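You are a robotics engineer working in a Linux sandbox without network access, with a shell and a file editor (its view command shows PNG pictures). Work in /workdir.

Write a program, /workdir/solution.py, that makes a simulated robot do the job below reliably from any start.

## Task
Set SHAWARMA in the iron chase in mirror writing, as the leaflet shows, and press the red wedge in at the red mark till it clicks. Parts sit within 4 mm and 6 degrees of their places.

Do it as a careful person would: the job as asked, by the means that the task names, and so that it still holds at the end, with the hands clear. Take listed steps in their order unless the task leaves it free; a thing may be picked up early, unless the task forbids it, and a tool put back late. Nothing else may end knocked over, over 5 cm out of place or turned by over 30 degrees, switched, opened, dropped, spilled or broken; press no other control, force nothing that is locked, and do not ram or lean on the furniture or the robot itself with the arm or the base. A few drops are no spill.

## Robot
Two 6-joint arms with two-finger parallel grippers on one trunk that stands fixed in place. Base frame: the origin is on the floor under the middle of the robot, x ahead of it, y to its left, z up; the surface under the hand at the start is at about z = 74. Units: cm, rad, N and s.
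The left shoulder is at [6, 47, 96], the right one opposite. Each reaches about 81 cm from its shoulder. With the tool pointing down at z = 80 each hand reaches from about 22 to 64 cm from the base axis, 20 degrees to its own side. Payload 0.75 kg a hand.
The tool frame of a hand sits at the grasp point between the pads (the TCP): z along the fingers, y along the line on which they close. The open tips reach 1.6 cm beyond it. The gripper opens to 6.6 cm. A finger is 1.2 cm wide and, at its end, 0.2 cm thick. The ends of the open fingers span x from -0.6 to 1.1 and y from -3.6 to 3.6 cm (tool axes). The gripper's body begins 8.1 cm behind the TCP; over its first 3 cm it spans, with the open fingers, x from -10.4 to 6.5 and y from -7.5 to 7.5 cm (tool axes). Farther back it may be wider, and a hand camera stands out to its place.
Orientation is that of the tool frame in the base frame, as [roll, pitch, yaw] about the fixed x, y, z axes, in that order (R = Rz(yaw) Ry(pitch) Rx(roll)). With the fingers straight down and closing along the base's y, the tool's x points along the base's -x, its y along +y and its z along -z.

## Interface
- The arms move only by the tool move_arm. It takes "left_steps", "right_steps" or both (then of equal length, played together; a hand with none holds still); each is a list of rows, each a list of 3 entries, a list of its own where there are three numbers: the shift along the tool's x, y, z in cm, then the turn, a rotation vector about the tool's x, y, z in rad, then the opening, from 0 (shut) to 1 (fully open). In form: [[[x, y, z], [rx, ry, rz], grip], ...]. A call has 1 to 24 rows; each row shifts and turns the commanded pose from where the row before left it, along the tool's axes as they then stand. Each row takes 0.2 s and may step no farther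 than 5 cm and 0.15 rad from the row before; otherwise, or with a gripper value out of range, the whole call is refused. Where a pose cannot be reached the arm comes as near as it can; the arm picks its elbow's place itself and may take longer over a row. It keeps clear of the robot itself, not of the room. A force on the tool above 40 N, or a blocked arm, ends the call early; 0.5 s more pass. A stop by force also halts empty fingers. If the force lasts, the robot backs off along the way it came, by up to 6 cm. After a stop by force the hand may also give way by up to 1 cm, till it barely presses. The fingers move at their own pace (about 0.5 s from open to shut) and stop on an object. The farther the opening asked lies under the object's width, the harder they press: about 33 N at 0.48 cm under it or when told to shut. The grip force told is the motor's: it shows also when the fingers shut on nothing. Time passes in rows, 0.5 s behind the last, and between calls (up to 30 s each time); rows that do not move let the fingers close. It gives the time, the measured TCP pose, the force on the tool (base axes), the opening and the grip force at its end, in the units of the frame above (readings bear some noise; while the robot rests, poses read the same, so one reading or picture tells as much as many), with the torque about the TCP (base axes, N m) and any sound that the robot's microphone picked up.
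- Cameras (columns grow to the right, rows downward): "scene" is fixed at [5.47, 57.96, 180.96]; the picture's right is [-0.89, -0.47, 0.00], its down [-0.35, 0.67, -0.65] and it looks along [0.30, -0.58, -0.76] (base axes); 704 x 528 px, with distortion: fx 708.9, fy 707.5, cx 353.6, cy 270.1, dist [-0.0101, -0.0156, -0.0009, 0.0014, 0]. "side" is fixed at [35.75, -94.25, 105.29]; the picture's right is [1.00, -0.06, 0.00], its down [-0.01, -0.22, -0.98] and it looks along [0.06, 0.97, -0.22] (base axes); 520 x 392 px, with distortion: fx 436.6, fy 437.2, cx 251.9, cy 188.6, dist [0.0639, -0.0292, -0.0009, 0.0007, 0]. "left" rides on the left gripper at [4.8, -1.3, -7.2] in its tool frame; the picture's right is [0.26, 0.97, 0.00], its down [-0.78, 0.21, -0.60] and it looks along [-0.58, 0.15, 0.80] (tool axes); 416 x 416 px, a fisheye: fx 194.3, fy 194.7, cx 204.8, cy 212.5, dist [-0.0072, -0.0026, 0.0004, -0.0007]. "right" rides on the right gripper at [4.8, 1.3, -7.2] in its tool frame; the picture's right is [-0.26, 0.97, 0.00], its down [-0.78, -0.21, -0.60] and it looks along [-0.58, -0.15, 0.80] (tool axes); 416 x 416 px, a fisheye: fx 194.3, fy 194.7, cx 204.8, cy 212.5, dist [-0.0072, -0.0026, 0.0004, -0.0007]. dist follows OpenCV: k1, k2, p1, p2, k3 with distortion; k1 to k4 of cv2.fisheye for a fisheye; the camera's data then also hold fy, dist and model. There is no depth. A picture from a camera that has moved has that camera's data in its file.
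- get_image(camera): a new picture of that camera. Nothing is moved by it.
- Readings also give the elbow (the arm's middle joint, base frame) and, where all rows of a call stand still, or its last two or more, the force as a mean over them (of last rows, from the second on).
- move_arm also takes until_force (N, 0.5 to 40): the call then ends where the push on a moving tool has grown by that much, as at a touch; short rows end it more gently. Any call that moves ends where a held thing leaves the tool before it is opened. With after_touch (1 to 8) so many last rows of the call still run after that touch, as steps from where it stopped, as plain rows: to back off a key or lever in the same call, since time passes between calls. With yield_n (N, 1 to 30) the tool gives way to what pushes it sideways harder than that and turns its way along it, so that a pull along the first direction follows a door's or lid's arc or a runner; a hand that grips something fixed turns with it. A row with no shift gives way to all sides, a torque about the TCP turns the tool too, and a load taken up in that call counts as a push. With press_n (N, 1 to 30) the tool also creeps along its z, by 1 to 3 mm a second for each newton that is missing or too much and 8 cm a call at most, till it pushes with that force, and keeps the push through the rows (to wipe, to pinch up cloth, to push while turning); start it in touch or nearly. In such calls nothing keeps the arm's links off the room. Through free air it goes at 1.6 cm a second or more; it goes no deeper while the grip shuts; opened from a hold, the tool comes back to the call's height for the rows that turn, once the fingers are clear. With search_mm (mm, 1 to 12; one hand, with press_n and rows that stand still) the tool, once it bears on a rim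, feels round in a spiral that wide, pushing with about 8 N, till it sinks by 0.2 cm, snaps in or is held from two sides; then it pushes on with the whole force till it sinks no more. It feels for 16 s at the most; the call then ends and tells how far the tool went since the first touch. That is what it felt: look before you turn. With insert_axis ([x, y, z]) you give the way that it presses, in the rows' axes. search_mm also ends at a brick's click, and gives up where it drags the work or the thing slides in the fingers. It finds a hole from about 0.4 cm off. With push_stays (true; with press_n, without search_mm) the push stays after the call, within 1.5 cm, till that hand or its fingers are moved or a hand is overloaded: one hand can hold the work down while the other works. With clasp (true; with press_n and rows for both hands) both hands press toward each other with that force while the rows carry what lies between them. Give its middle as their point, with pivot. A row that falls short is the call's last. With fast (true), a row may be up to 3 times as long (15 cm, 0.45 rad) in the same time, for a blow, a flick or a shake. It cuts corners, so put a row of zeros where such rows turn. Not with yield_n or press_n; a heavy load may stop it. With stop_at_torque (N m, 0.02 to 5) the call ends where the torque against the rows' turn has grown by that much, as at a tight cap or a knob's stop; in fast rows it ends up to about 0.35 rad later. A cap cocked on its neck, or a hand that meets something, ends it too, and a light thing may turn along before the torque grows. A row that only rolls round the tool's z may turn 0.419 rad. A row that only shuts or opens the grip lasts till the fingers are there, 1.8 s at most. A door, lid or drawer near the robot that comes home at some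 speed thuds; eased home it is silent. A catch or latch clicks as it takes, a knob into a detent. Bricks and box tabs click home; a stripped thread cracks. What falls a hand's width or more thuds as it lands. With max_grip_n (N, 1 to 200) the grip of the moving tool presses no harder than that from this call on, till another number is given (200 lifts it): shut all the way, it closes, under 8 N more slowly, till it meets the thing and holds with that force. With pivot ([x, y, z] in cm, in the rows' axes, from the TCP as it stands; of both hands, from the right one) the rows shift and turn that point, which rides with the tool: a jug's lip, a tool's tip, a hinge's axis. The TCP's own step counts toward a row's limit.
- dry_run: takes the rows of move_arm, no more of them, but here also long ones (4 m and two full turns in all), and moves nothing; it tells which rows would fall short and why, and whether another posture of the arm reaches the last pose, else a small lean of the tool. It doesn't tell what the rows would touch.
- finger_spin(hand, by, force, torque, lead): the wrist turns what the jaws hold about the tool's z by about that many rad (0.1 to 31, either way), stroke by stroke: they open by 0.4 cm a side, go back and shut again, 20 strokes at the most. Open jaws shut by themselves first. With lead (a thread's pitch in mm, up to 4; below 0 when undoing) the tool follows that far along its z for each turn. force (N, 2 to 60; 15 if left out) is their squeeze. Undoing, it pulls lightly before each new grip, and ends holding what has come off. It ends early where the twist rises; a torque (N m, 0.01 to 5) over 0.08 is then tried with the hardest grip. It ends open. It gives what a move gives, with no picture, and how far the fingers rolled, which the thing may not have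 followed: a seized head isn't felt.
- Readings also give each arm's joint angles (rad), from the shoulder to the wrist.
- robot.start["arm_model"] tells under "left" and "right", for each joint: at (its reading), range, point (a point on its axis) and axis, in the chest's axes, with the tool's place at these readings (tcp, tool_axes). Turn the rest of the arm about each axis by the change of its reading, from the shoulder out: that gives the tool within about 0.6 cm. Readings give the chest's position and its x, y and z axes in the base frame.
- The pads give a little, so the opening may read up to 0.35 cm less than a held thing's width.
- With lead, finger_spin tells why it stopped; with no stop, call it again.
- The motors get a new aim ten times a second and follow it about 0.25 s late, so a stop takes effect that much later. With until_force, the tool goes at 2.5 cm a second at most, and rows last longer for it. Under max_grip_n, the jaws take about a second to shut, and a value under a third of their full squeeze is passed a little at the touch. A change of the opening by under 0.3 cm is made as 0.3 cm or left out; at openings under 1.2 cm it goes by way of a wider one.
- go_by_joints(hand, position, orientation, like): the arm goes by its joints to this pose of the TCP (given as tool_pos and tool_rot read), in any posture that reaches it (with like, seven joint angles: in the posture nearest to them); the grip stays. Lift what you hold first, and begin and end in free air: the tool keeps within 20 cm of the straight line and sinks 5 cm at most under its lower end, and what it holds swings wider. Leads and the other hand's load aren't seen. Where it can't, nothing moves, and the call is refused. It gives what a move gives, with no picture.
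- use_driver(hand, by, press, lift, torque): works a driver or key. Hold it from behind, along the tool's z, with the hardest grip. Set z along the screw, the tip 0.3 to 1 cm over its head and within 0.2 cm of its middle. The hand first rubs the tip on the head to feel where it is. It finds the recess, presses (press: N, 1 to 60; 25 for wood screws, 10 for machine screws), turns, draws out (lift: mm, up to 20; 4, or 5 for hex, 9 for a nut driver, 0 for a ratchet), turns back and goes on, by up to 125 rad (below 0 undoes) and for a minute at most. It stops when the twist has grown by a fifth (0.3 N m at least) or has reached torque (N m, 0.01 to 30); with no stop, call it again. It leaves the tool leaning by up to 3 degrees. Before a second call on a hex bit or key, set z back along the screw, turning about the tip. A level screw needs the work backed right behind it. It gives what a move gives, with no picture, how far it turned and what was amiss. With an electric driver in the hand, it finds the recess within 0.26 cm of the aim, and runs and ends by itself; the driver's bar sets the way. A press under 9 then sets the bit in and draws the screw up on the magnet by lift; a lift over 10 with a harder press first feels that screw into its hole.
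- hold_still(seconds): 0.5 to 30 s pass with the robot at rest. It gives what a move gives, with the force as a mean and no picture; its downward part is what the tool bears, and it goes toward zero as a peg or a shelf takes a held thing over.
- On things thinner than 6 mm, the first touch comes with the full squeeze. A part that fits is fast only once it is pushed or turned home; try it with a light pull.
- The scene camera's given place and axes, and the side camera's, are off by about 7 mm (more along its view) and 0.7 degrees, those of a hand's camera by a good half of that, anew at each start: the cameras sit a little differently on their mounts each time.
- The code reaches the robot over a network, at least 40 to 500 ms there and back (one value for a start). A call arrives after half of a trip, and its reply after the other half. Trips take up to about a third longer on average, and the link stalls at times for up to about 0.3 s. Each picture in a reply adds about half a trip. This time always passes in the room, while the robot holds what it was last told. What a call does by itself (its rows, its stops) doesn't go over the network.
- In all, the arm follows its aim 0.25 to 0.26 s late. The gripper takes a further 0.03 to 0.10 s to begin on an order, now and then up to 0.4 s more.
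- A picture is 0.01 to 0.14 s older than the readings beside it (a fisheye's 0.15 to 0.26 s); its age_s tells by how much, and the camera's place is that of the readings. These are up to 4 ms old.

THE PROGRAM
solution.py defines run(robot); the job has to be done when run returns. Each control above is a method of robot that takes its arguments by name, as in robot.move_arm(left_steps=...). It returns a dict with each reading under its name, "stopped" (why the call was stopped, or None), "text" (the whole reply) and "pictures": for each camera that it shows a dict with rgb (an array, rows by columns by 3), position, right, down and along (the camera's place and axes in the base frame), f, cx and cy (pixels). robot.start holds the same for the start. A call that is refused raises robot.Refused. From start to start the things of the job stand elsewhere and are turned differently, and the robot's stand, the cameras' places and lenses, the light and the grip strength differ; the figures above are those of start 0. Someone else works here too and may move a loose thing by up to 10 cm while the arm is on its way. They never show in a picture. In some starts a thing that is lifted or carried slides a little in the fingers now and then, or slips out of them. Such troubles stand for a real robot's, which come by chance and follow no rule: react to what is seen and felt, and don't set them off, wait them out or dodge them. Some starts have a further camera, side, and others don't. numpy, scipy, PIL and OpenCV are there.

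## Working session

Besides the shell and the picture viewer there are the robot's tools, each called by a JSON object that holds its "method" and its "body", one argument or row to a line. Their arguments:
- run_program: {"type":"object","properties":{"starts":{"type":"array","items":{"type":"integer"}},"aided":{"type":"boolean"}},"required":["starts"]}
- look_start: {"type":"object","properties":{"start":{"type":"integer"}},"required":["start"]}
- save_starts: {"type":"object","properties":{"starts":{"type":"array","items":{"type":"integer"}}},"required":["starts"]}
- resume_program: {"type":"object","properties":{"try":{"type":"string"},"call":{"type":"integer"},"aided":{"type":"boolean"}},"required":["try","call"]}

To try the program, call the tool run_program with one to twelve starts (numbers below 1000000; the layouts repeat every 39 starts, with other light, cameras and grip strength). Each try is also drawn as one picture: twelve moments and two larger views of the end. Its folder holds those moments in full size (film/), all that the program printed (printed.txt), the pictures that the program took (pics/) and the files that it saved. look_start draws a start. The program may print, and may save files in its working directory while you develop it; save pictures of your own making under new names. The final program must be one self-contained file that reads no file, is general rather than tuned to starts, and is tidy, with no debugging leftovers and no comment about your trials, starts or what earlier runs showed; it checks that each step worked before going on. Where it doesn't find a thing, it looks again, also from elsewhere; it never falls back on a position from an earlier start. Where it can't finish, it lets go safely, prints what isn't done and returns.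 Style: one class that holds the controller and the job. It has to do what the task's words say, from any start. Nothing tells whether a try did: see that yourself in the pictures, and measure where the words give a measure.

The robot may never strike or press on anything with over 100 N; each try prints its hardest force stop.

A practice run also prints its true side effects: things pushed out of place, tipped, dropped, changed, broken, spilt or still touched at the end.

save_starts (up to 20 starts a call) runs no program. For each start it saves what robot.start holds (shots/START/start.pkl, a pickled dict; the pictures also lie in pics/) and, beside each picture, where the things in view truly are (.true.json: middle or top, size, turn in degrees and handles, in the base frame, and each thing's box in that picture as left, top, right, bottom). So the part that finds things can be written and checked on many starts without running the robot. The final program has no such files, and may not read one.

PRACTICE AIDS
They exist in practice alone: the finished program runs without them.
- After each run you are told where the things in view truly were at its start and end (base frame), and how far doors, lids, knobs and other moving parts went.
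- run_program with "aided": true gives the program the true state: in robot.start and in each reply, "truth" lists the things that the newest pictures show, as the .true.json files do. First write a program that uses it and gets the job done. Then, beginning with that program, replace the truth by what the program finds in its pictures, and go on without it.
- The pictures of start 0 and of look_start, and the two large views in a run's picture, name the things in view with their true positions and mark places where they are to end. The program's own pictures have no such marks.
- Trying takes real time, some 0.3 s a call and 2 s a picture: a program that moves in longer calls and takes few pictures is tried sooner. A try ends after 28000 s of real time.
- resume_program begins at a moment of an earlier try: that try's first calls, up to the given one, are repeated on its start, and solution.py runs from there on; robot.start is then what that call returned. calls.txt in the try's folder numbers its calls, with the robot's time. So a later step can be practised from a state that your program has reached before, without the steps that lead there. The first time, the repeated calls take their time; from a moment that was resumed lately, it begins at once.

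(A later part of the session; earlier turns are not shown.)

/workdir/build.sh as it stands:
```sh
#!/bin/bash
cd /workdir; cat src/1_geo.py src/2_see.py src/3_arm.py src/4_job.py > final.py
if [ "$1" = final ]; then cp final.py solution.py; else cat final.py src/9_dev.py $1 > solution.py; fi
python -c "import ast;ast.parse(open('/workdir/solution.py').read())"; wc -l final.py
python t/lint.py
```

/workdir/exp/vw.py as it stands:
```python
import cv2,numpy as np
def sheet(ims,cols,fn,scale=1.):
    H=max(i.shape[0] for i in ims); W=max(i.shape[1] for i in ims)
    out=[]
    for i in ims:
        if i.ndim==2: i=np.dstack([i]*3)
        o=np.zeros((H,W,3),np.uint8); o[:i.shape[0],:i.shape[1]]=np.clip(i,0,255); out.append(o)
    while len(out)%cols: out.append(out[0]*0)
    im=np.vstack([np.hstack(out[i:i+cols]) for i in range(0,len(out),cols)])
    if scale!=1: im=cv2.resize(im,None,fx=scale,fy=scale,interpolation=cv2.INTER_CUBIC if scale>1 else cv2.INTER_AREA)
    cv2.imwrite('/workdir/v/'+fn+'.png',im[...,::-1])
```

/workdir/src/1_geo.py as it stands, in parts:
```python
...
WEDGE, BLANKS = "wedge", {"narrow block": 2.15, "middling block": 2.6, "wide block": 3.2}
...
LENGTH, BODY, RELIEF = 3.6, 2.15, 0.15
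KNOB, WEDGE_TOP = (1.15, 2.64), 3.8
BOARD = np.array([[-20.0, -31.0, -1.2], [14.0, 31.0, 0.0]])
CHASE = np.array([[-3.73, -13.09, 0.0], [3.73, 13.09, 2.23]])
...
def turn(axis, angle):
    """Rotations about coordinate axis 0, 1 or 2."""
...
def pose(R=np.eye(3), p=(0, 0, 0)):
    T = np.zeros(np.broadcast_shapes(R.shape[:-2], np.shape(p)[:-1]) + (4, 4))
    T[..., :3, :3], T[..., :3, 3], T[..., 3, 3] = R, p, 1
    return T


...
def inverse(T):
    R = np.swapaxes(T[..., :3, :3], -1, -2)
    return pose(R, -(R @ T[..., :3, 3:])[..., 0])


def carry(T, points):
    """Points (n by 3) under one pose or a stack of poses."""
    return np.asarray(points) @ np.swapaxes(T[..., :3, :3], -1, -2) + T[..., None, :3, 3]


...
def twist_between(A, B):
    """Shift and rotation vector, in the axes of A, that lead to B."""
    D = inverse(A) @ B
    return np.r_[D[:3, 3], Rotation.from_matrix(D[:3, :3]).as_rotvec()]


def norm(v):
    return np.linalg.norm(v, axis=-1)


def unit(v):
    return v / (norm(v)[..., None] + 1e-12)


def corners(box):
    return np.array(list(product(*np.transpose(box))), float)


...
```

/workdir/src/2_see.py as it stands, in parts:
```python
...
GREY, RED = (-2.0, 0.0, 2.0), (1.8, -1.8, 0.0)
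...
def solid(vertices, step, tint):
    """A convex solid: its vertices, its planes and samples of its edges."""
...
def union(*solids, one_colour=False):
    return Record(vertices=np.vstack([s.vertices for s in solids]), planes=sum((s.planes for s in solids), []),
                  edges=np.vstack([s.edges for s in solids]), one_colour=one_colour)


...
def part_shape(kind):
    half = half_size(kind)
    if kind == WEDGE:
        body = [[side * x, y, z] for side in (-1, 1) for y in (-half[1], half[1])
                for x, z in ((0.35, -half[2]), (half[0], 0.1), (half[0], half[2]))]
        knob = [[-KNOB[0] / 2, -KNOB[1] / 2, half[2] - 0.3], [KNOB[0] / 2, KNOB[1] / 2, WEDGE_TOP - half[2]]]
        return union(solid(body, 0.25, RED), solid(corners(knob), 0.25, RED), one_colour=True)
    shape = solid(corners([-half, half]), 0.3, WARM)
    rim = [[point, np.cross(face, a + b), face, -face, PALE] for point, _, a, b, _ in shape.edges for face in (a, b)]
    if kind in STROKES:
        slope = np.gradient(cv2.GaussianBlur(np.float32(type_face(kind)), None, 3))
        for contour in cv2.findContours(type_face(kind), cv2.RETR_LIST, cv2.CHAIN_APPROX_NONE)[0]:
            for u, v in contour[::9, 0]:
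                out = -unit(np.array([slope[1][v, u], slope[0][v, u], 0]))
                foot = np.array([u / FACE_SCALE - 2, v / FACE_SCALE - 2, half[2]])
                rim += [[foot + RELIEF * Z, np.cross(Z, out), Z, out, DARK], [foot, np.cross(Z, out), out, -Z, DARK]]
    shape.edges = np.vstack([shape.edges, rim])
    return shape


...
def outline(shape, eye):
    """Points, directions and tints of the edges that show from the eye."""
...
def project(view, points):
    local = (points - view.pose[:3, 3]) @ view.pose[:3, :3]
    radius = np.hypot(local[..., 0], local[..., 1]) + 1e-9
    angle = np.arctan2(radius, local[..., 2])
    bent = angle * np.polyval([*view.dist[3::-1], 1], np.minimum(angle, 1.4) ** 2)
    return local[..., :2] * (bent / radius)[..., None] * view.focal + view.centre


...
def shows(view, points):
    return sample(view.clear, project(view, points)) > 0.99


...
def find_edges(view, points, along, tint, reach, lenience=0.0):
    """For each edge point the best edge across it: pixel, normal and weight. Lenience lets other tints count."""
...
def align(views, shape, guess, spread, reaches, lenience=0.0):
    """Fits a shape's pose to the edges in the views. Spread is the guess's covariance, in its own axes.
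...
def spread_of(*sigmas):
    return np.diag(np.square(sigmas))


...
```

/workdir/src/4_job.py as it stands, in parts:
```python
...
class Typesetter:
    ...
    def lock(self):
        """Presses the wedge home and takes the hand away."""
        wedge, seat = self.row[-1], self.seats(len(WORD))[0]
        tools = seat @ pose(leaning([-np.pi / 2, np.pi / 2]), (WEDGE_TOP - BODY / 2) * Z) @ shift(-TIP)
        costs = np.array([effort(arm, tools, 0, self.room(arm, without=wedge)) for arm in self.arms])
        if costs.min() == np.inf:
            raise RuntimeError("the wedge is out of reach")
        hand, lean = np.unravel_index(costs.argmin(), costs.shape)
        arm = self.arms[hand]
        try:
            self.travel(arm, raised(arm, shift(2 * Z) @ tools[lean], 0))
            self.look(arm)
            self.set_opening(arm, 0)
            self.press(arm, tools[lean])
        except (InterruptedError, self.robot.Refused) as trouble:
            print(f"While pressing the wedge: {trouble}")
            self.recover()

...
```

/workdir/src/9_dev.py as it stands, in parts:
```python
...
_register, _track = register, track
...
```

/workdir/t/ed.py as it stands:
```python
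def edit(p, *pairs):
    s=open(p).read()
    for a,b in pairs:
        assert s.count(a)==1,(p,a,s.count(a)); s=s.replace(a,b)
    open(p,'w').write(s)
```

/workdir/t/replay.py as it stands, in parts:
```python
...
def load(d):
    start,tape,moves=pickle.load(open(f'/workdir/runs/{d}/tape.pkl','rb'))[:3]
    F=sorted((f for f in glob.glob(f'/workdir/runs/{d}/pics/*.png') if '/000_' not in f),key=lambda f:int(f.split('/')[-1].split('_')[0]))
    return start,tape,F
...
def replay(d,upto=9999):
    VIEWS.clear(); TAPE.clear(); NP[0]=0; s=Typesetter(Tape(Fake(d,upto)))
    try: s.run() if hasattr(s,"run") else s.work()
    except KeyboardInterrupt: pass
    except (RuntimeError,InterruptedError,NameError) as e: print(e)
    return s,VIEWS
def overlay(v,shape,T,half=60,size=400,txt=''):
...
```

View /workdir/v/s.png

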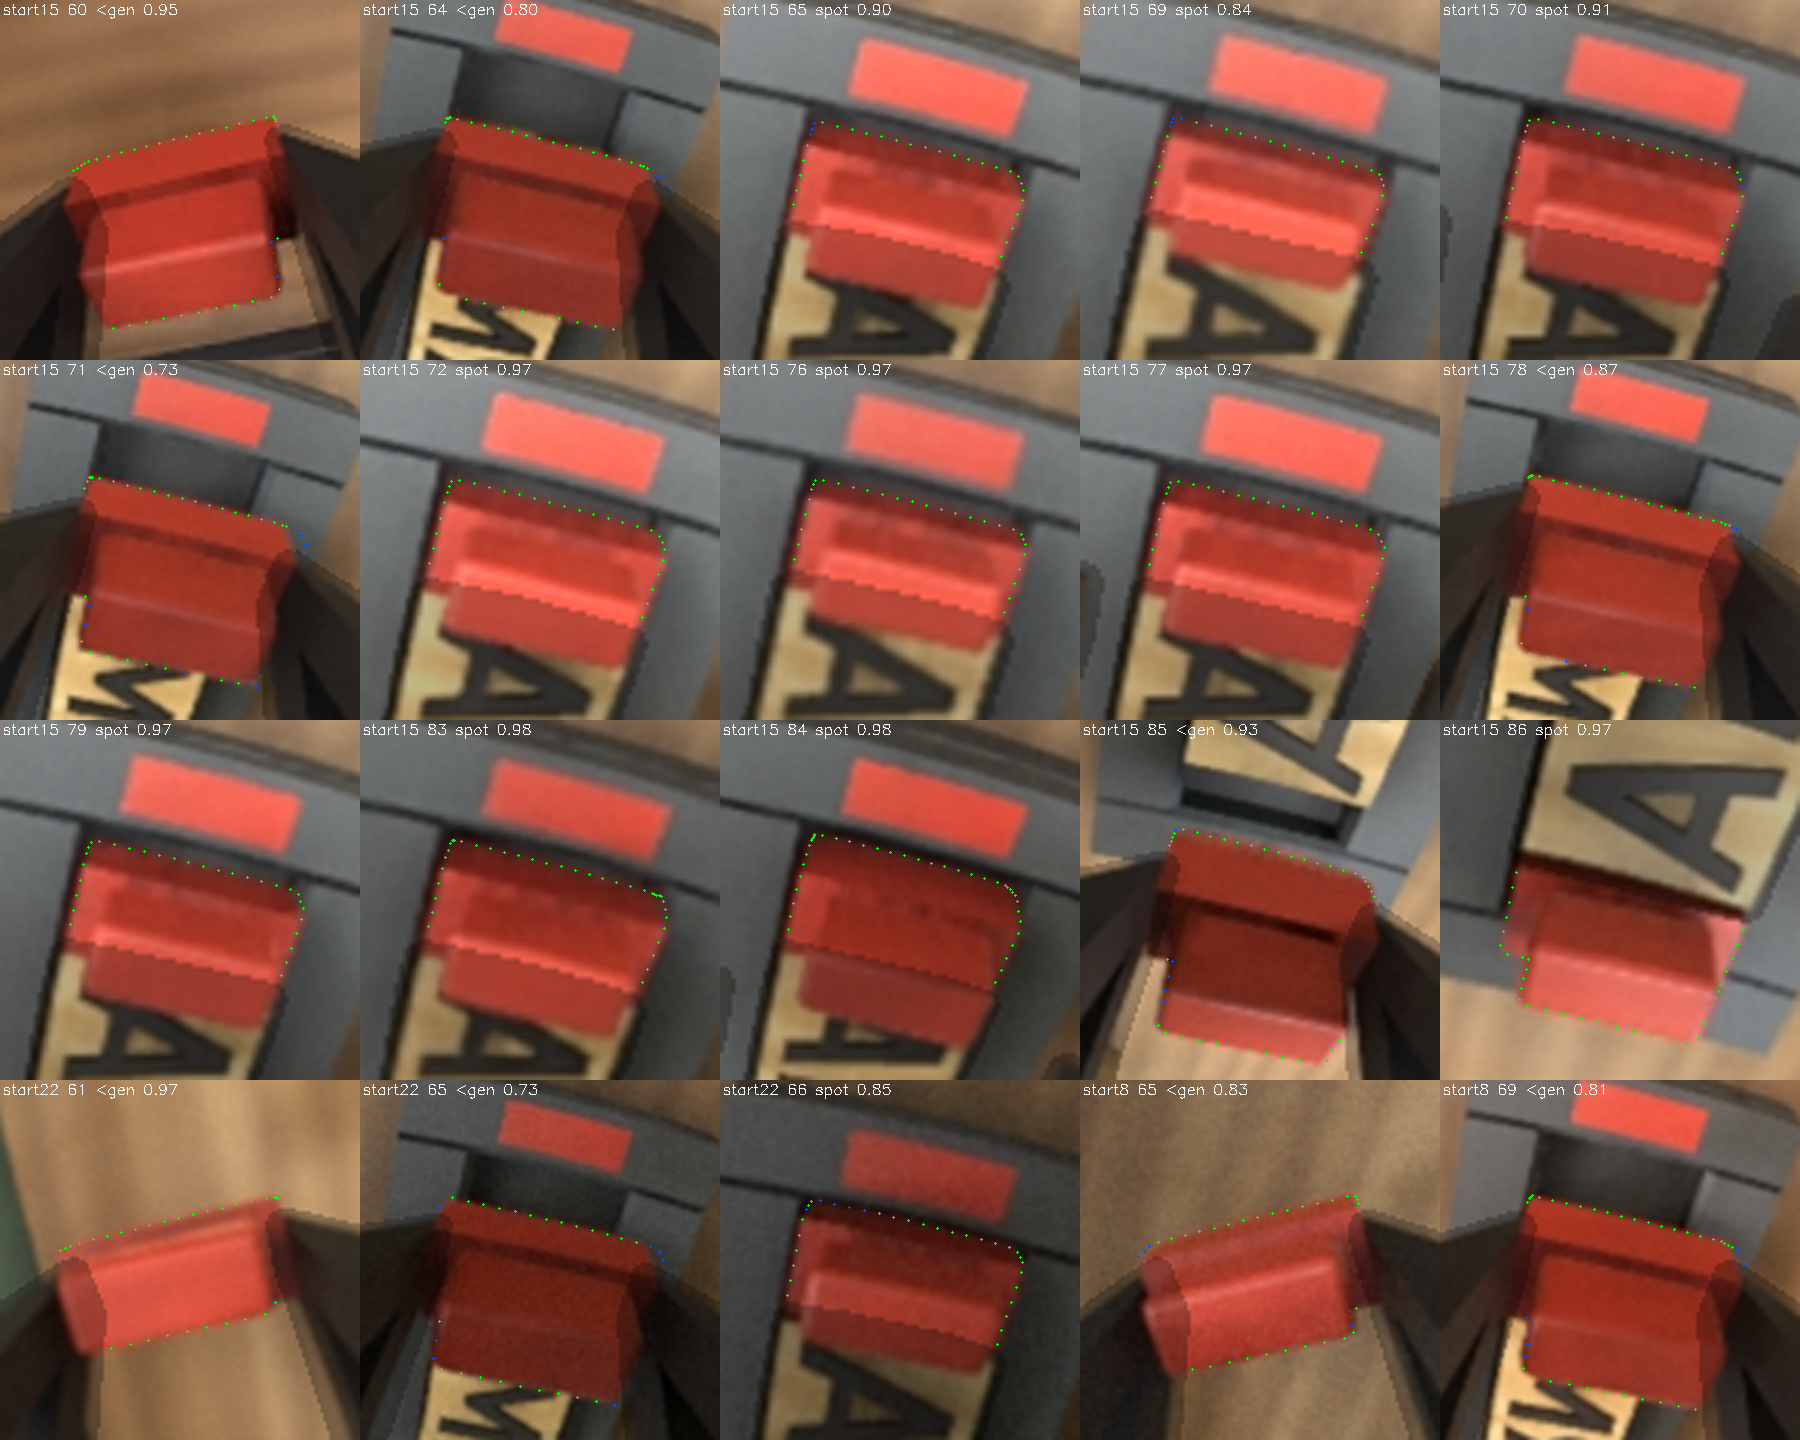

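```bash
cd /workdir && cat > t/w2.py <<'E'
exec(open('t/replay.py').read())
W=[]
for f in sorted(glob.glob('t/views_01[568]*.pkl')):
    run=f[8:-4]; V,EX=pickle.load(open(f,'rb')); start,tape,F=load(run)
    ims=[x for n,x in tape if n=='get_image']
    bd=[t for x in [start]+ims for t in x.get('truth') or [] if 'kit board' in t['name']]
    if not bd: continue
    o=np.array(bd[0]['centre'])+[3,0,.6]
    for i,(v,x) in enumerate(zip(V,ims)):
        for t in x.get('truth') or []:
            if 'wedge' in t['name'] and v is not None:
                c=np.array(t['centre'])-o
                if norm(v.pose[:3,3]-c)<20: W.append((run,i,v,c,t['yaw'],t['tilt']))
pickle.dump(W,open('t/wedge.pkl','wb')); print(len(W))
ims=[]
S=[]
for run,i,v,c,yaw,tilt in W:
    if tilt==0 and c[2]<3.3:
        T=pose(turn(2,np.radians(yaw)),c-Z*(1.9-BODY/2)); e=unit((inverse(T)@v.pose)[:3,3])
        if shows(v,carry(T,part_shape(WEDGE).vertices)).all(): S.append((abs(e[1]),abs(e[0]),run,i,v,T,e))
for k in (0,1):
  S.sort(key=lambda s:-s[k])
  for _,_,run,i,v,T,e in S[:10]: ims.append(overlay(v,part_shape(WEDGE),T,half=int(620/norm(v.pose[:3,3]-T[:3,3])),size=360,txt=f'{run[4:]} {i} {e}'))
sheet(ims,5,'s')
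E
python t/w2.py
```

```text
317
```

View /workdir/v/s.png

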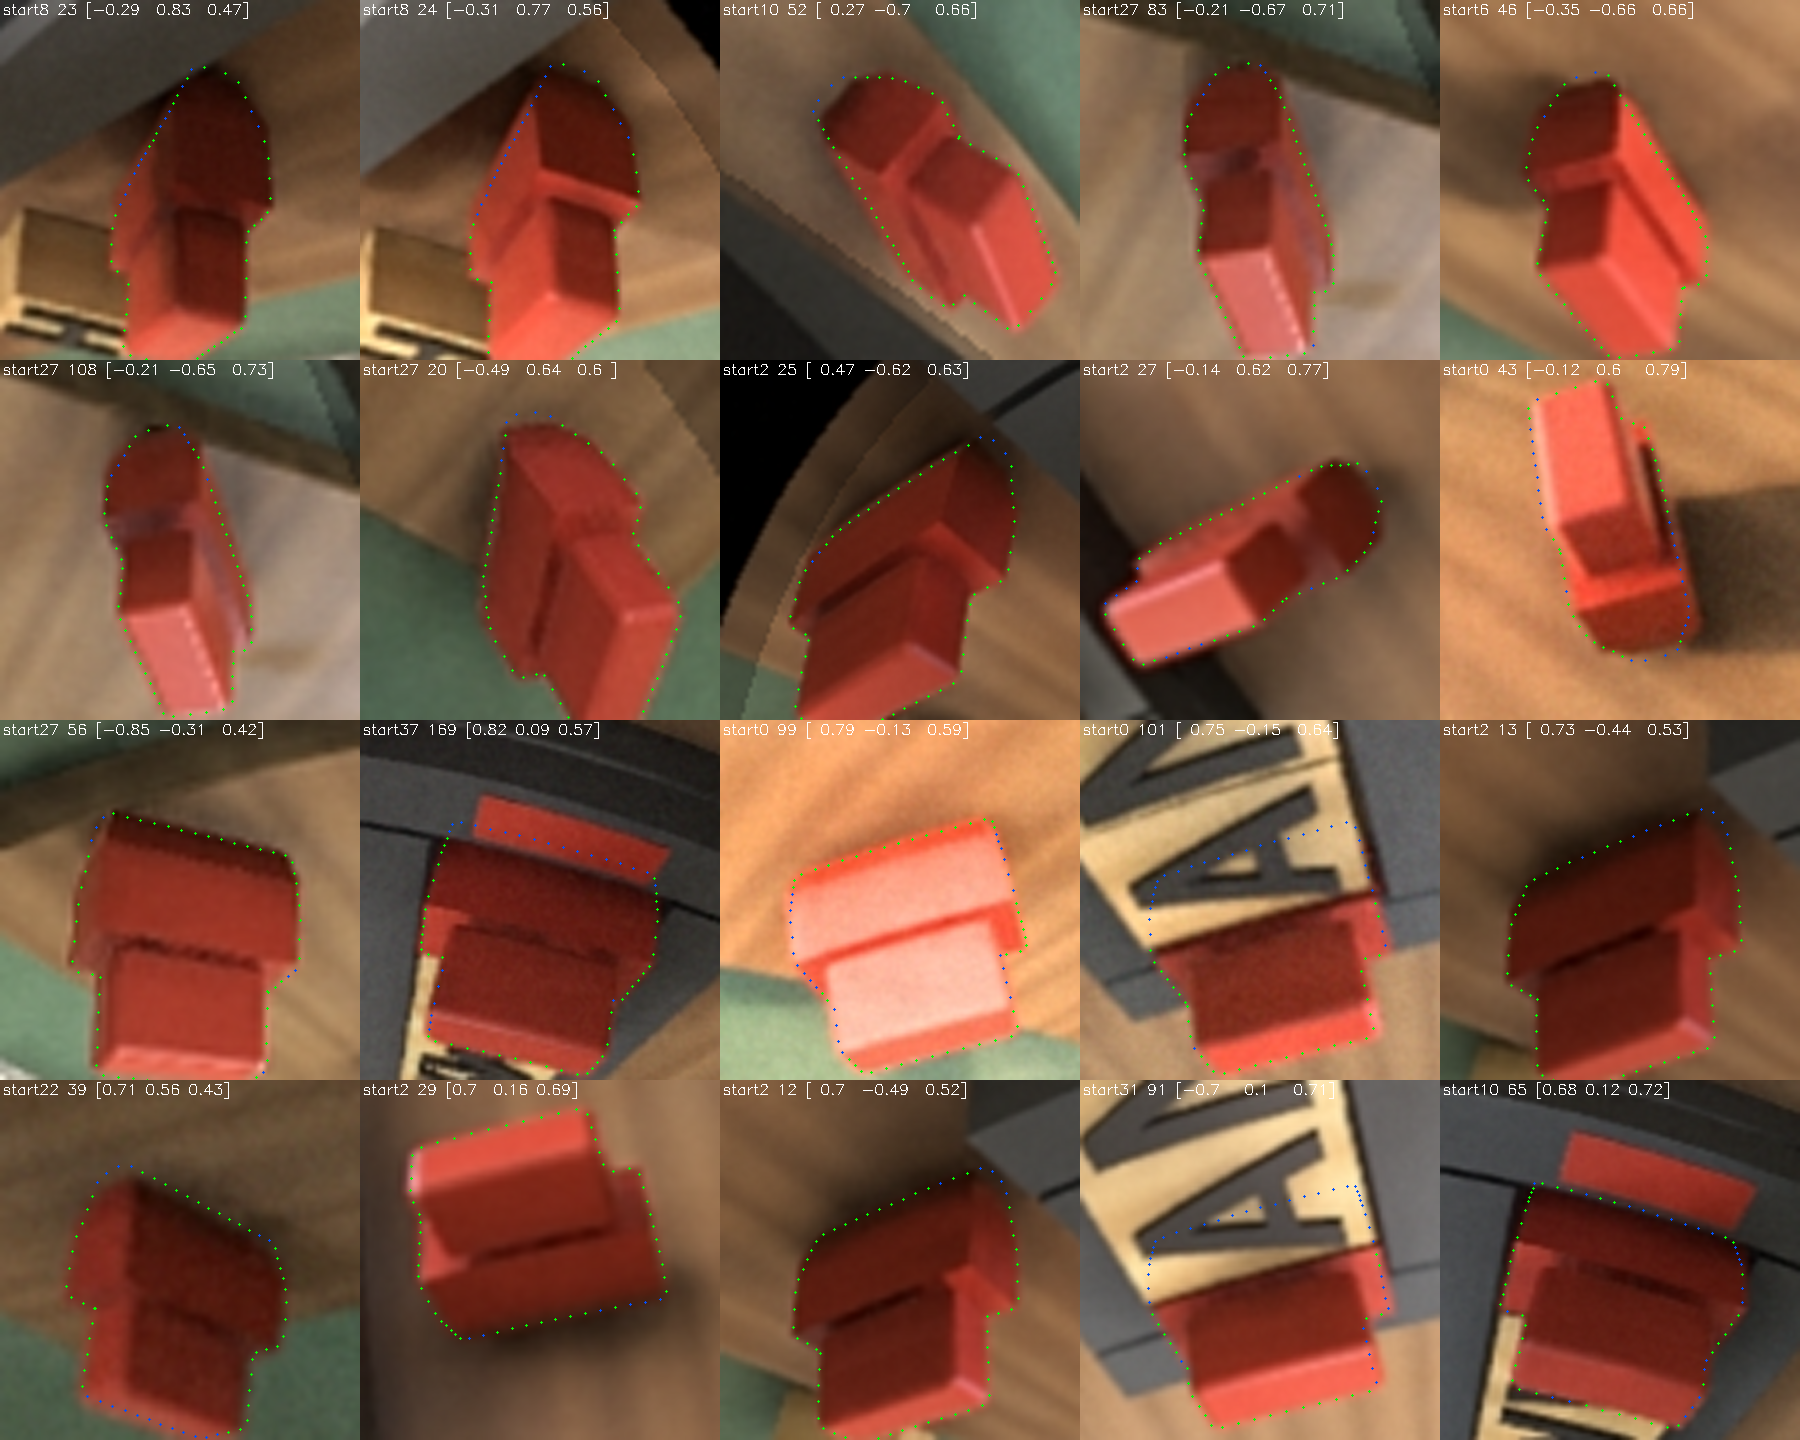

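```bash
cd /workdir && cat > t/w3.py <<'E'
exec(open('t/replay.py').read())
from scipy.optimize import least_squares
W=pickle.load(open('t/wedge.pkl','rb'))
def shape(p):
    a,fl,b,w,l,h,kw,kl,t=p
    body=[[s*x,u*y,z-BODY/2] for s in(-1,1) for u in(-1,1) for x,y,z in((a,fl,0),(w,l,b),(w,l,h))]
    return union(solid(body,.25,RED),solid(corners([[-kw,-kl,h-.3-BODY/2],[kw,kl,t-BODY/2]]),.25,RED),one_colour=True)
p=np.array([.4,1.6,.8,.8,1.8,2.15,.575,1.32,3.8])
S=[]
for run,i,v,c,yaw,tilt in W:
    if tilt==0 and c[2]<2.1:
        T=pose(turn(2,np.radians(yaw)),c-Z*(1.9-BODY/2))
        if shows(v,carry(T,part_shape(WEDGE).vertices)).mean()>.7: S.append([v,T,T])
print(len(S))
def cost(p,refit=False):
    sh=shape(p); tot=[]
    for s in S:
        v,T0,T=s
        if refit: s[2]=T=align([v],sh,T0,spread_of(.06,.06,.03,.004,.004,.01),(4,3,2)).pose
        P,t,w=outline(sh,(inverse(T)@v.pose)[:3,3]); P=carry(T,P); px,n,wt=find_edges(v,P,t@T[:3,:3].T,w,3)
        d=((px-project(v,P))*n).sum(1); ok=shows(v,P)
        tot.append(np.where(wt>.2,d**2/(d**2+.6),1)[ok].mean())
    return np.mean(tot)
print('old',cost([.35,1.7999,1.175,.8,1.8,2.15,.575,1.32,3.8],True))
for it,st in enumerate((.08,.08,.04,.04,.04,.02,.02,.02,.01,.01)):
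    c=cost(p,True); print(p,c)
    for j in range(9):
        for sg in(1,-1):
            q=p.copy(); q[j]+=sg*st
            if q[1]>=q[4]: continue
            cq=cost(q)
            if cq<c: p,c=q,cq; break
ims=[overlay(v,shape(p),T,half=int(620/norm(v.pose[:3,3]-T[:3,3])),size=360) for v,_,T in sorted(S,key=lambda s:unit(s[0].pose[:3,3]-s[2][:3,3])[2])[:15]]
sheet(ims,5,'s')
E
python t/w3.py
```

```text
130
old 0.26669148157765704
[0.4  1.6  0.8  0.8  1.8  2.15 0.57 1.32 3.8 ] 0.18694462148262342
[0.4  1.6  0.8  0.8  1.8  2.15 0.57 1.32 3.8 ] 0.18694462148262342
[0.4  1.6  0.8  0.8  1.8  2.15 0.57 1.32 3.8 ] 0.18694462148262342
[0.4  1.6  0.76 0.8  1.8  2.19 0.57 1.36 3.8 ] 0.1750872404916872
[0.4  1.6  0.76 0.8  1.8  2.19 0.57 1.36 3.8 ] 0.1750872404916872
[0.4  1.6  0.76 0.8  1.8  2.19 0.57 1.36 3.8 ] 0.1750872404916872
[0.4  1.62 0.76 0.8  1.8  2.17 0.57 1.36 3.8 ] 0.17465989717437969
[0.4  1.62 0.74 0.8  1.8  2.17 0.57 1.36 3.8 ] 0.17439496362049378
[0.4  1.62 0.74 0.8  1.8  2.17 0.55 1.36 3.82] 0.17088008697694132
[0.39 1.62 0.73 0.8  1.8  2.18 0.55 1.35 3.82] 0.16979371849163225
```

View /workdir/v/s.png

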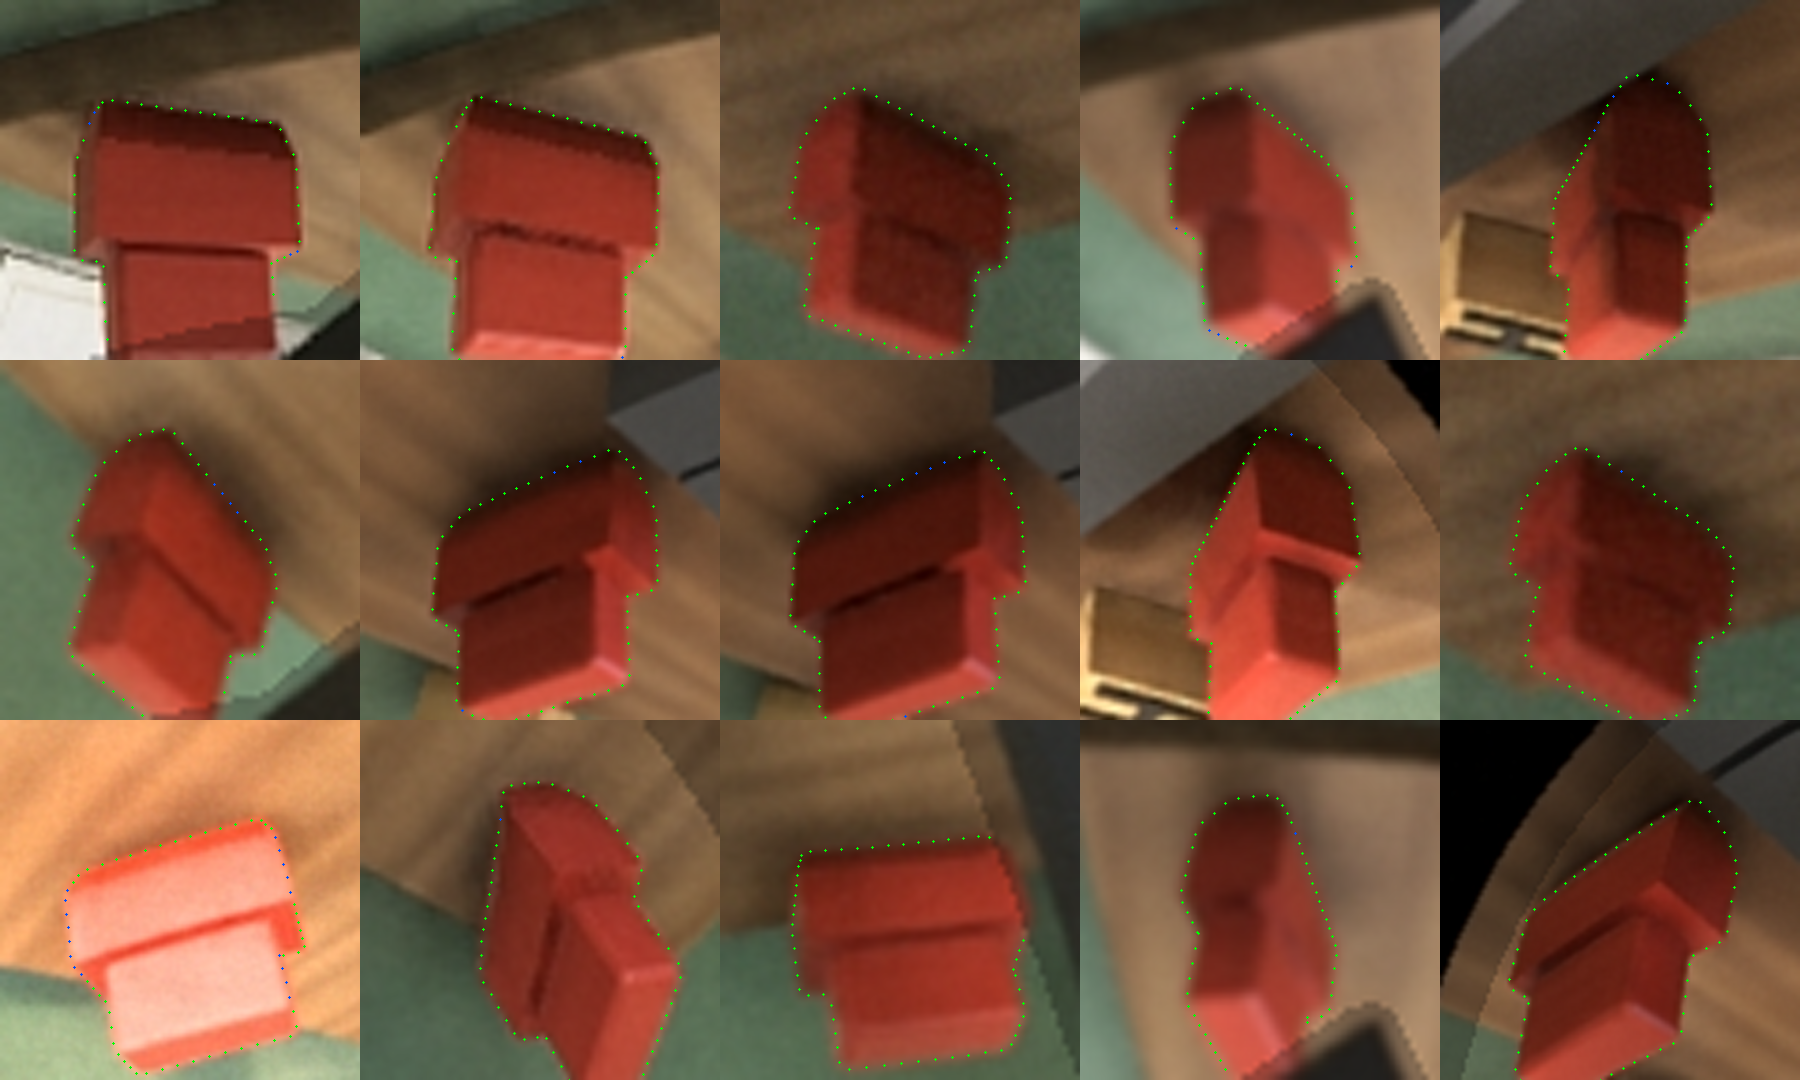

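```bash
cd /workdir && python - <<'E'
exec(open('t/ed.py').read())
edit('src/1_geo.py',("KNOB, WEDGE_TOP = (1.15, 2.64), 3.8\n","""WEDGE_BODY = np.array([[0.39, 1.62, 0.0], [0.8, 1.8, 0.72], [0.8, 1.8, 2.19]])
WEDGE_KNOB = np.array([[0.55, 1.35, 1.9], [0.55, 1.35, 3.8]])
"""))
s=open('src/2_see.py').read()
edit('src/2_see.py',(s[s.index("        body = [[side * x, y, z]"):s.index("    shape = solid(corners([-half, half])")],
'''        sides = corners([[-1, -1, 1], [1, 1, 1]])[::2, None]
        return union(*(solid(np.vstack(sides * piece) - half * Z, 0.25, RED) for piece in (WEDGE_BODY, WEDGE_KNOB)),
                     one_colour=True)
'''))
edit('src/4_job.py',("(WEDGE_TOP - BODY / 2) * Z)","(WEDGE_KNOB[1] - BODY / 2) * Z)"))
E
./build.sh
cat > t/w4.py <<'E'
__name__='x'; exec(open('t/b1.py').read())
W={(w[0],w[1]):w for w in pickle.load(open('t/wedge.pkl','rb'))}
seen=set()
for (run,i,v,k,T,sc,who,g,a) in D:
    if k==WEDGE and (run,i) in W and (run,i) not in seen:
        seen.add((run,i)); _,_,_,c,yaw,tilt=W[run,i]
        if tilt>15: continue
        c=c-Z*.825
        if who=='spot':
            if abs(c[1]-10.4)<1:
                r=_track([v],k,g,*a); print('   spot',run,i,c,'old',T[:3,3]-c,'new',r.pose[:3,3]-c,'%.2f'%r.support,r.flat)
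        else:
            ac=np.array([0,1,0],bool); out=[]
            for play,sw in((.15,.02),(.4,.01),(.4,.1)):
                r=_track([v],k,g,spread_of(*np.where(ac,.01,play),*np.where(ac,sw,.002))); out+=[r.pose[:3,3]-c,'%.2f r%.0f'%(r.support,np.degrees(twist_between(g,r.pose)[4]))]
            print('hold',run,i,tilt,'guess',g[:3,3]-c,'old',T[:3,3]-c,'new',*out)
E
python t/w4.py
```

```text
1380 final.py
long [1253]bash:  4956 Killed                     python t/w4.py
```

```bash
cd /workdir && free -g | head -2; df -h . | tail -1; rm -f t/close.pkl t/close3.pkl t/views.pkl; sed -i "1s/.*/exec(open('t\/replay.py').read()); D=[(f.split('_',1)[1][:-4],)+x for f in sorted(glob.glob('t\/close_01[5-9]*.pkl')) for x in pickle.load(open(f,'rb')) if x[2]==WEDGE]/" t/w4.py; python t/w4.py
```

```text
               total        used        free      shared  buff/cache   available
Mem:               3           0           3           0           0           3
/dev/vda        252G   12G   70G  14% /
hold 015_start0 100 1 guess [-0.04 -0.25  0.05] old [-0.04  0.14 -0.05] new [-0.03 -0.03 -0.02] 0.98 r0 [-0.03  0.23 -0.04] 0.96 r-0 [-0.03  0.2  -0.06] 0.89 r7
   spot 015_start0 101 [ 0.   10.5   2.38] old [-0.01  0.21 -0.07] new [-0.03  0.22 -0.07] 0.94 True
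hold 015_start26 111 1 guess [ 0.16  0.04 -0.12] old [0.08 0.05 0.04] new [ 0.13  0.04 -0.12] 0.12 r-0 [-0.08  0.04 -0.07] 0.91 r0 [-0.04  0.04  0.04] 0.91 r1
hold 015_start26 115 0 guess [-0.03 -0.16  0.11] old [-0.03 -0.14  0.  ] new [-0.03 -0.08  0.09] 0.97 r-0 [-0.03 -0.07  0.08] 0.94 r-0 [-0.03 -0.02 -0.05] 0.97 r-2
   spot 015_start26 116 [ 0.   10.4   2.38] old [ 0.05 -0.11  0.27] new [-0.04  0.19 -0.07] 0.80 True
   spot 015_start26 121 [ 0.   10.4   2.38] old [-0.03  0.15 -0.09] new [-0.02  0.06 -0.09] 0.92 True
   spot 015_start26 122 [ 0.   10.4   2.38] old [-0.02  0.25  0.07] new [-0.    0.07 -0.05] 0.97 True
hold 015_start26 123 0 guess [0.03 0.25 0.05] old [0.03 0.11 0.07] new [0.03 0.02 0.07] 0.94 r-0 [0.03 0.   0.05] 0.94 r0 [ 0.03 -0.02 -0.02] 0.94 r1
   spot 015_start26 124 [ 0.1  10.2   2.28] old [-0.02  0.23  0.15] new [0.01 0.02 0.02] 0.97 True
hold 015_start34 64 0 guess [-0.08  0.27 -0.03] old [-0.08  0.15  0.16] new [-0.08  0.24  0.05] 0.90 r0 [-0.08  0.06  0.07] 0.97 r0 [-0.08  0.06  0.07] 0.97 r0
   spot 015_start34 65 [ 0.   10.4   2.38] old [-0.03  0.1  -0.08] new [-0.02  0.36  0.11] 0.57 False
hold 015_start37 168 1 guess [-0.03  0.22  0.03] old [-0.03  0.1   0.01] new [-0.03  0.09  0.  ] 0.93 r-0 [-0.03  0.08  0.  ] 0.93 r-0 [-0.03  0.07  0.  ] 0.93 r-0
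   spot 015_start37 169 [ 0.   10.5   2.38] old [0.   0.06 0.01] new [ 0.    0.07 -0.02] 0.59 True
hold 015_start9 58 0 guess [ 0.01  0.05 -0.19] old [0.   0.01 0.05] new [ 0.    0.   -0.05] 0.89 r0 [0.   0.01 0.01] 0.89 r0 [0.   0.03 0.02] 0.92 r1
   spot 015_start9 59 [ 0.   10.4   2.38] old [ 0.02  0.1  -0.08] new [ 0.02  0.1  -0.08] 0.97 True
hold 016_start10 64 0 guess [0.02 0.   0.05] old [0.01 0.12 0.05] new [0.01 0.07 0.04] 0.93 r1 [0.01 0.07 0.04] 0.93 r0 [0.01 0.07 0.04] 0.96 r2
   spot 016_start10 65 [ 0.   10.4   2.38] old [ 0.06  0.04 -0.07] new [ 0.03 -0.05 -0.04] 0.88 True
hold 016_start14 71 0 guess [-0.07  0.06 -0.04] old [-0.07  0.02  0.16] new [-0.07  0.07  0.01] 0.66 r0 [-0.07 -0.04  0.14] 0.78 r0 [-0.07 -0.04  0.11] 0.75 r2
hold 016_start14 72 1 guess [-0.05 -0.02  0.22] old [-0.05  0.05  0.18] new [-0.05 -0.01  0.13] 0.84 r-1 [-0.05 -0.01  0.09] 0.84 r-0 [-0.05 -0.    0.12] 0.84 r-1
   spot 016_start14 73 [ 0.   10.5   2.38] old [ 0.01 -0.02 -0.08] new [ 0.01 -0.03 -0.08] 0.96 True
hold 016_start2 56 0 guess [ 0.07 -0.09  0.04] old [0.07 0.07 0.13] new [ 0.07 -0.05  0.09] 0.77 r-1 [0.07 0.1  0.03] 0.77 r0 [0.07 0.09 0.06] 0.77 r2
   spot 016_start2 57 [ 0.   10.4   2.38] old [ 0.04  0.09 -0.1 ] new [ 0.04  0.1  -0.1 ] 0.97 True
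hold 016_start31 90 0 guess [-0.04  0.03  0.06] old [-0.04  0.28 -0.11] new [-0.04 -0.04  0.11] 0.90 r0 [-0.04  0.34 -0.09] 0.86 r0 [-0.04  0.33 -0.11] 0.94 r-7
   spot 016_start31 91 [ 0.   10.3   2.38] old [-0.07  0.08 -0.06] new [-0.06  0.07 -0.04] 0.97 True
hold 016_start36 58 0 guess [-0.02  0.    0.14] old [-0.01 -0.09  0.03] new [-0.02 -0.02  0.  ] 0.98 r0 [-0.02 -0.01 -0.01] 0.98 r-0 [-0.02 -0.01 -0.01] 0.98 r-0
   spot 016_start36 59 [ 0.   10.5   2.38] old [ 0.04  0.05 -0.05] new [ 0.03  0.08 -0.05] 0.97 True
hold 016_start6 76 0 guess [-0.05  0.07 -0.17] old [-0.05  0.1  -0.3 ] new [-0.05  0.04 -0.07] 0.94 r-0 [-0.05  0.04 -0.04] 0.94 r0 [-0.04  0.05 -0.01] 0.97 r0
hold 016_start6 82 1 guess [ 0.02 -0.08  0.02] old [ 0.02 -0.02 -0.09] new [0.02 0.04 0.09] 0.97 r1 [0.02 0.03 0.18] 0.97 r0 [0.02 0.04 0.07] 0.97 r1
   spot 016_start6 83 [ 0.   10.5   2.38] old [-0.02  0.07 -0.08] new [-0.01  0.08 -0.08] 0.77 True
hold 018_start15 60 0 guess [-0.25  0.07  0.02] old [-0.16  0.07  0.05] new [-0.02  0.07 -0.04] 0.97 r-1 [ 0.03  0.07 -0.12] 0.97 r-0 [-0.03  0.07 -0.01] 0.97 r-2
hold 018_start15 64 0 guess [-0.03  0.14  0.03] old [-0.03  0.25  0.3 ] new [-0.04  0.01  0.05] 0.97 r0 [-0.04  0.01  0.05] 0.97 r0 [-0.04  0.    0.03] 0.97 r0
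   spot 018_start15 65 [ 0.   10.2   2.28] old [-0.03  0.15  0.01] new [-0.03  0.02  0.01] 0.94 True
   spot 018_start15 69 [ 0.   10.2   2.28] old [-0.06  0.14 -0.01] new [-0.05  0.04 -0.01] 0.82 True
   spot 018_start15 70 [ 0.   10.2   2.28] old [-0.04  0.16  0.01] new [-0.04  0.03  0.01] 0.97 True
hold 018_start15 71 2 guess [-0.01  0.14  0.44] old [-0.01  0.41  0.65] new [-0.01  0.14  0.34] 0.89 r-0 [-0.01  0.11  0.29] 0.89 r0 [-0.01  0.05  0.13] 0.94 r2
   spot 018_start15 72 [ 0.1  10.2   2.28] old [-0.06  0.13  0.01] new [-0.06  0.    0.02] 0.97 True
   spot 018_start15 76 [ 0.1  10.2   2.28] old [-0.06  0.11 -0.  ] new [-0.06  0.01  0.  ] 0.97 True
   spot 018_start15 77 [ 0.1  10.2   2.28] old [-0.07  0.14  0.01] new [-0.07  0.02  0.02] 0.97 True
hold 018_start15 78 1 guess [-0.06  0.25  0.07] old [-0.06  0.28  0.35] new [-0.06  0.04  0.1 ] 0.94 r0 [-0.06  0.04  0.09] 0.97 r0 [-0.06  0.01  0.03] 0.91 r1
   spot 018_start15 79 [ 0.1  10.2   2.28] old [-0.05  0.13  0.01] new [-0.04  0.    0.02] 0.97 True
   spot 018_start15 83 [ 0.   10.2   2.28] old [0.04 0.19 0.  ] new [0.04 0.05 0.01] 0.97 True
   spot 018_start15 84 [ 0.   10.2   2.28] old [0.03 0.11 0.01] new [0.03 0.04 0.02] 0.97 True
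hold 018_start15 85 1 guess [ 0.01 -0.1   0.09] old [ 0.02 -0.04  0.01] new [ 0.02  0.04 -0.03] 0.98 r0 [ 0.02  0.05 -0.04] 0.98 r0 [ 0.01  0.09 -0.08] 0.98 r2
   spot 018_start15 86 [ 0.   10.5   2.38] old [ 0.06 -0.05  0.22] new [ 0.04  0.06 -0.05] 0.97 True
hold 018_start21 56 1 guess [0.01 0.13 0.04] old [0.   0.16 0.23] new [0.01 0.06 0.01] 0.84 r-0 [0.01 0.05 0.01] 0.84 r-0 [ 0.01  0.04 -0.13] 0.86 r-1
   spot 018_start21 57 [ 0.   10.5   2.38] old [ 0.01  0.3  -0.08] new [ 0.    0.25 -0.07] 0.74 True
hold 018_start22 61 1 guess [-0.06  0.03 -0.1 ] old [-0.06  0.04 -0.1 ] new [-0.06  0.03 -0.06] 0.97 r0 [-0.06  0.03 -0.03] 0.97 r-0 [-0.06  0.03 -0.03] 0.97 r-0
hold 018_start22 65 1 guess [-0.11  0.16  0.08] old [-0.11  0.38  0.39] new [-0.11  0.11  0.08] 0.94 r-0 [-0.11  0.11  0.08] 0.94 r-0 [-0.11  0.11  0.08] 0.94 r-0
   spot 018_start22 66 [ 0.1  10.4   2.28] old [-0.08  0.17 -0.01] new [-0.08  0.08  0.  ] 0.86 True
hold 018_start27 73 0 guess [-0.01  0.06  0.02] old [-0.01  0.19  0.23] new [-0.01 -0.04  0.03] 0.97 r1 [-0.01 -0.06 -0.01] 0.94 r0 [-0.01 -0.02  0.08] 0.97 r1
hold 018_start27 77 1 guess [-0.03 -0.18  0.47] old [-0.03 -0.18  0.41] new [-0.03 -0.11  0.37] 0.91 r-1 [-0.03 -0.08  0.2 ] 0.97 r0 [-0.02 -0.05  0.05] 0.97 r1
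   spot 018_start27 78 [ 0.   10.5   2.28] old [0.03 0.02 0.02] new [0.03 0.02 0.01] 0.88 True
hold 018_start4 54 0 guess [-0.09 -0.1   0.09] old [-0.09 -0.23  0.16] new [-0.09 -0.06 -0.01] 0.97 r-1 [-0.09 -0.04 -0.1 ] 0.97 r-0 [-0.09 -0.07  0.02] 0.97 r-1
hold 018_start4 58 0 guess [-0.07  0.03  0.04] old [-0.07 -0.13  0.28] new [-0.06  0.02  0.04] 0.97 r0 [-0.06  0.02  0.04] 0.97 r0 [-0.06  0.02  0.04] 0.97 r0
   spot 018_start4 59 [ 0.   10.5   2.28] old [0.03 0.02 0.03] new [0.02 0.04 0.04] 0.82 True
hold 018_start8 65 0 guess [-0.01  0.08 -0.04] old [-0.05  0.15  0.15] new [ 0.01  0.04 -0.1 ] 0.95 r0 [ 0.01  0.04 -0.1 ] 0.95 r0 [ 0.02  0.03 -0.18] 0.97 r1
hold 018_start8 69 0 guess [0.03 0.16 0.11] old [0.03 0.3  0.32] new [0.03 0.09 0.13] 0.97 r-0 [0.03 0.09 0.12] 0.97 r-0 [0.03 0.09 0.13] 0.97 r-0
   spot 018_start8 70 [ 0.   10.2   2.38] old [ 0.03  0.2  -0.08] new [ 0.04  0.07 -0.06] 0.97 True
```

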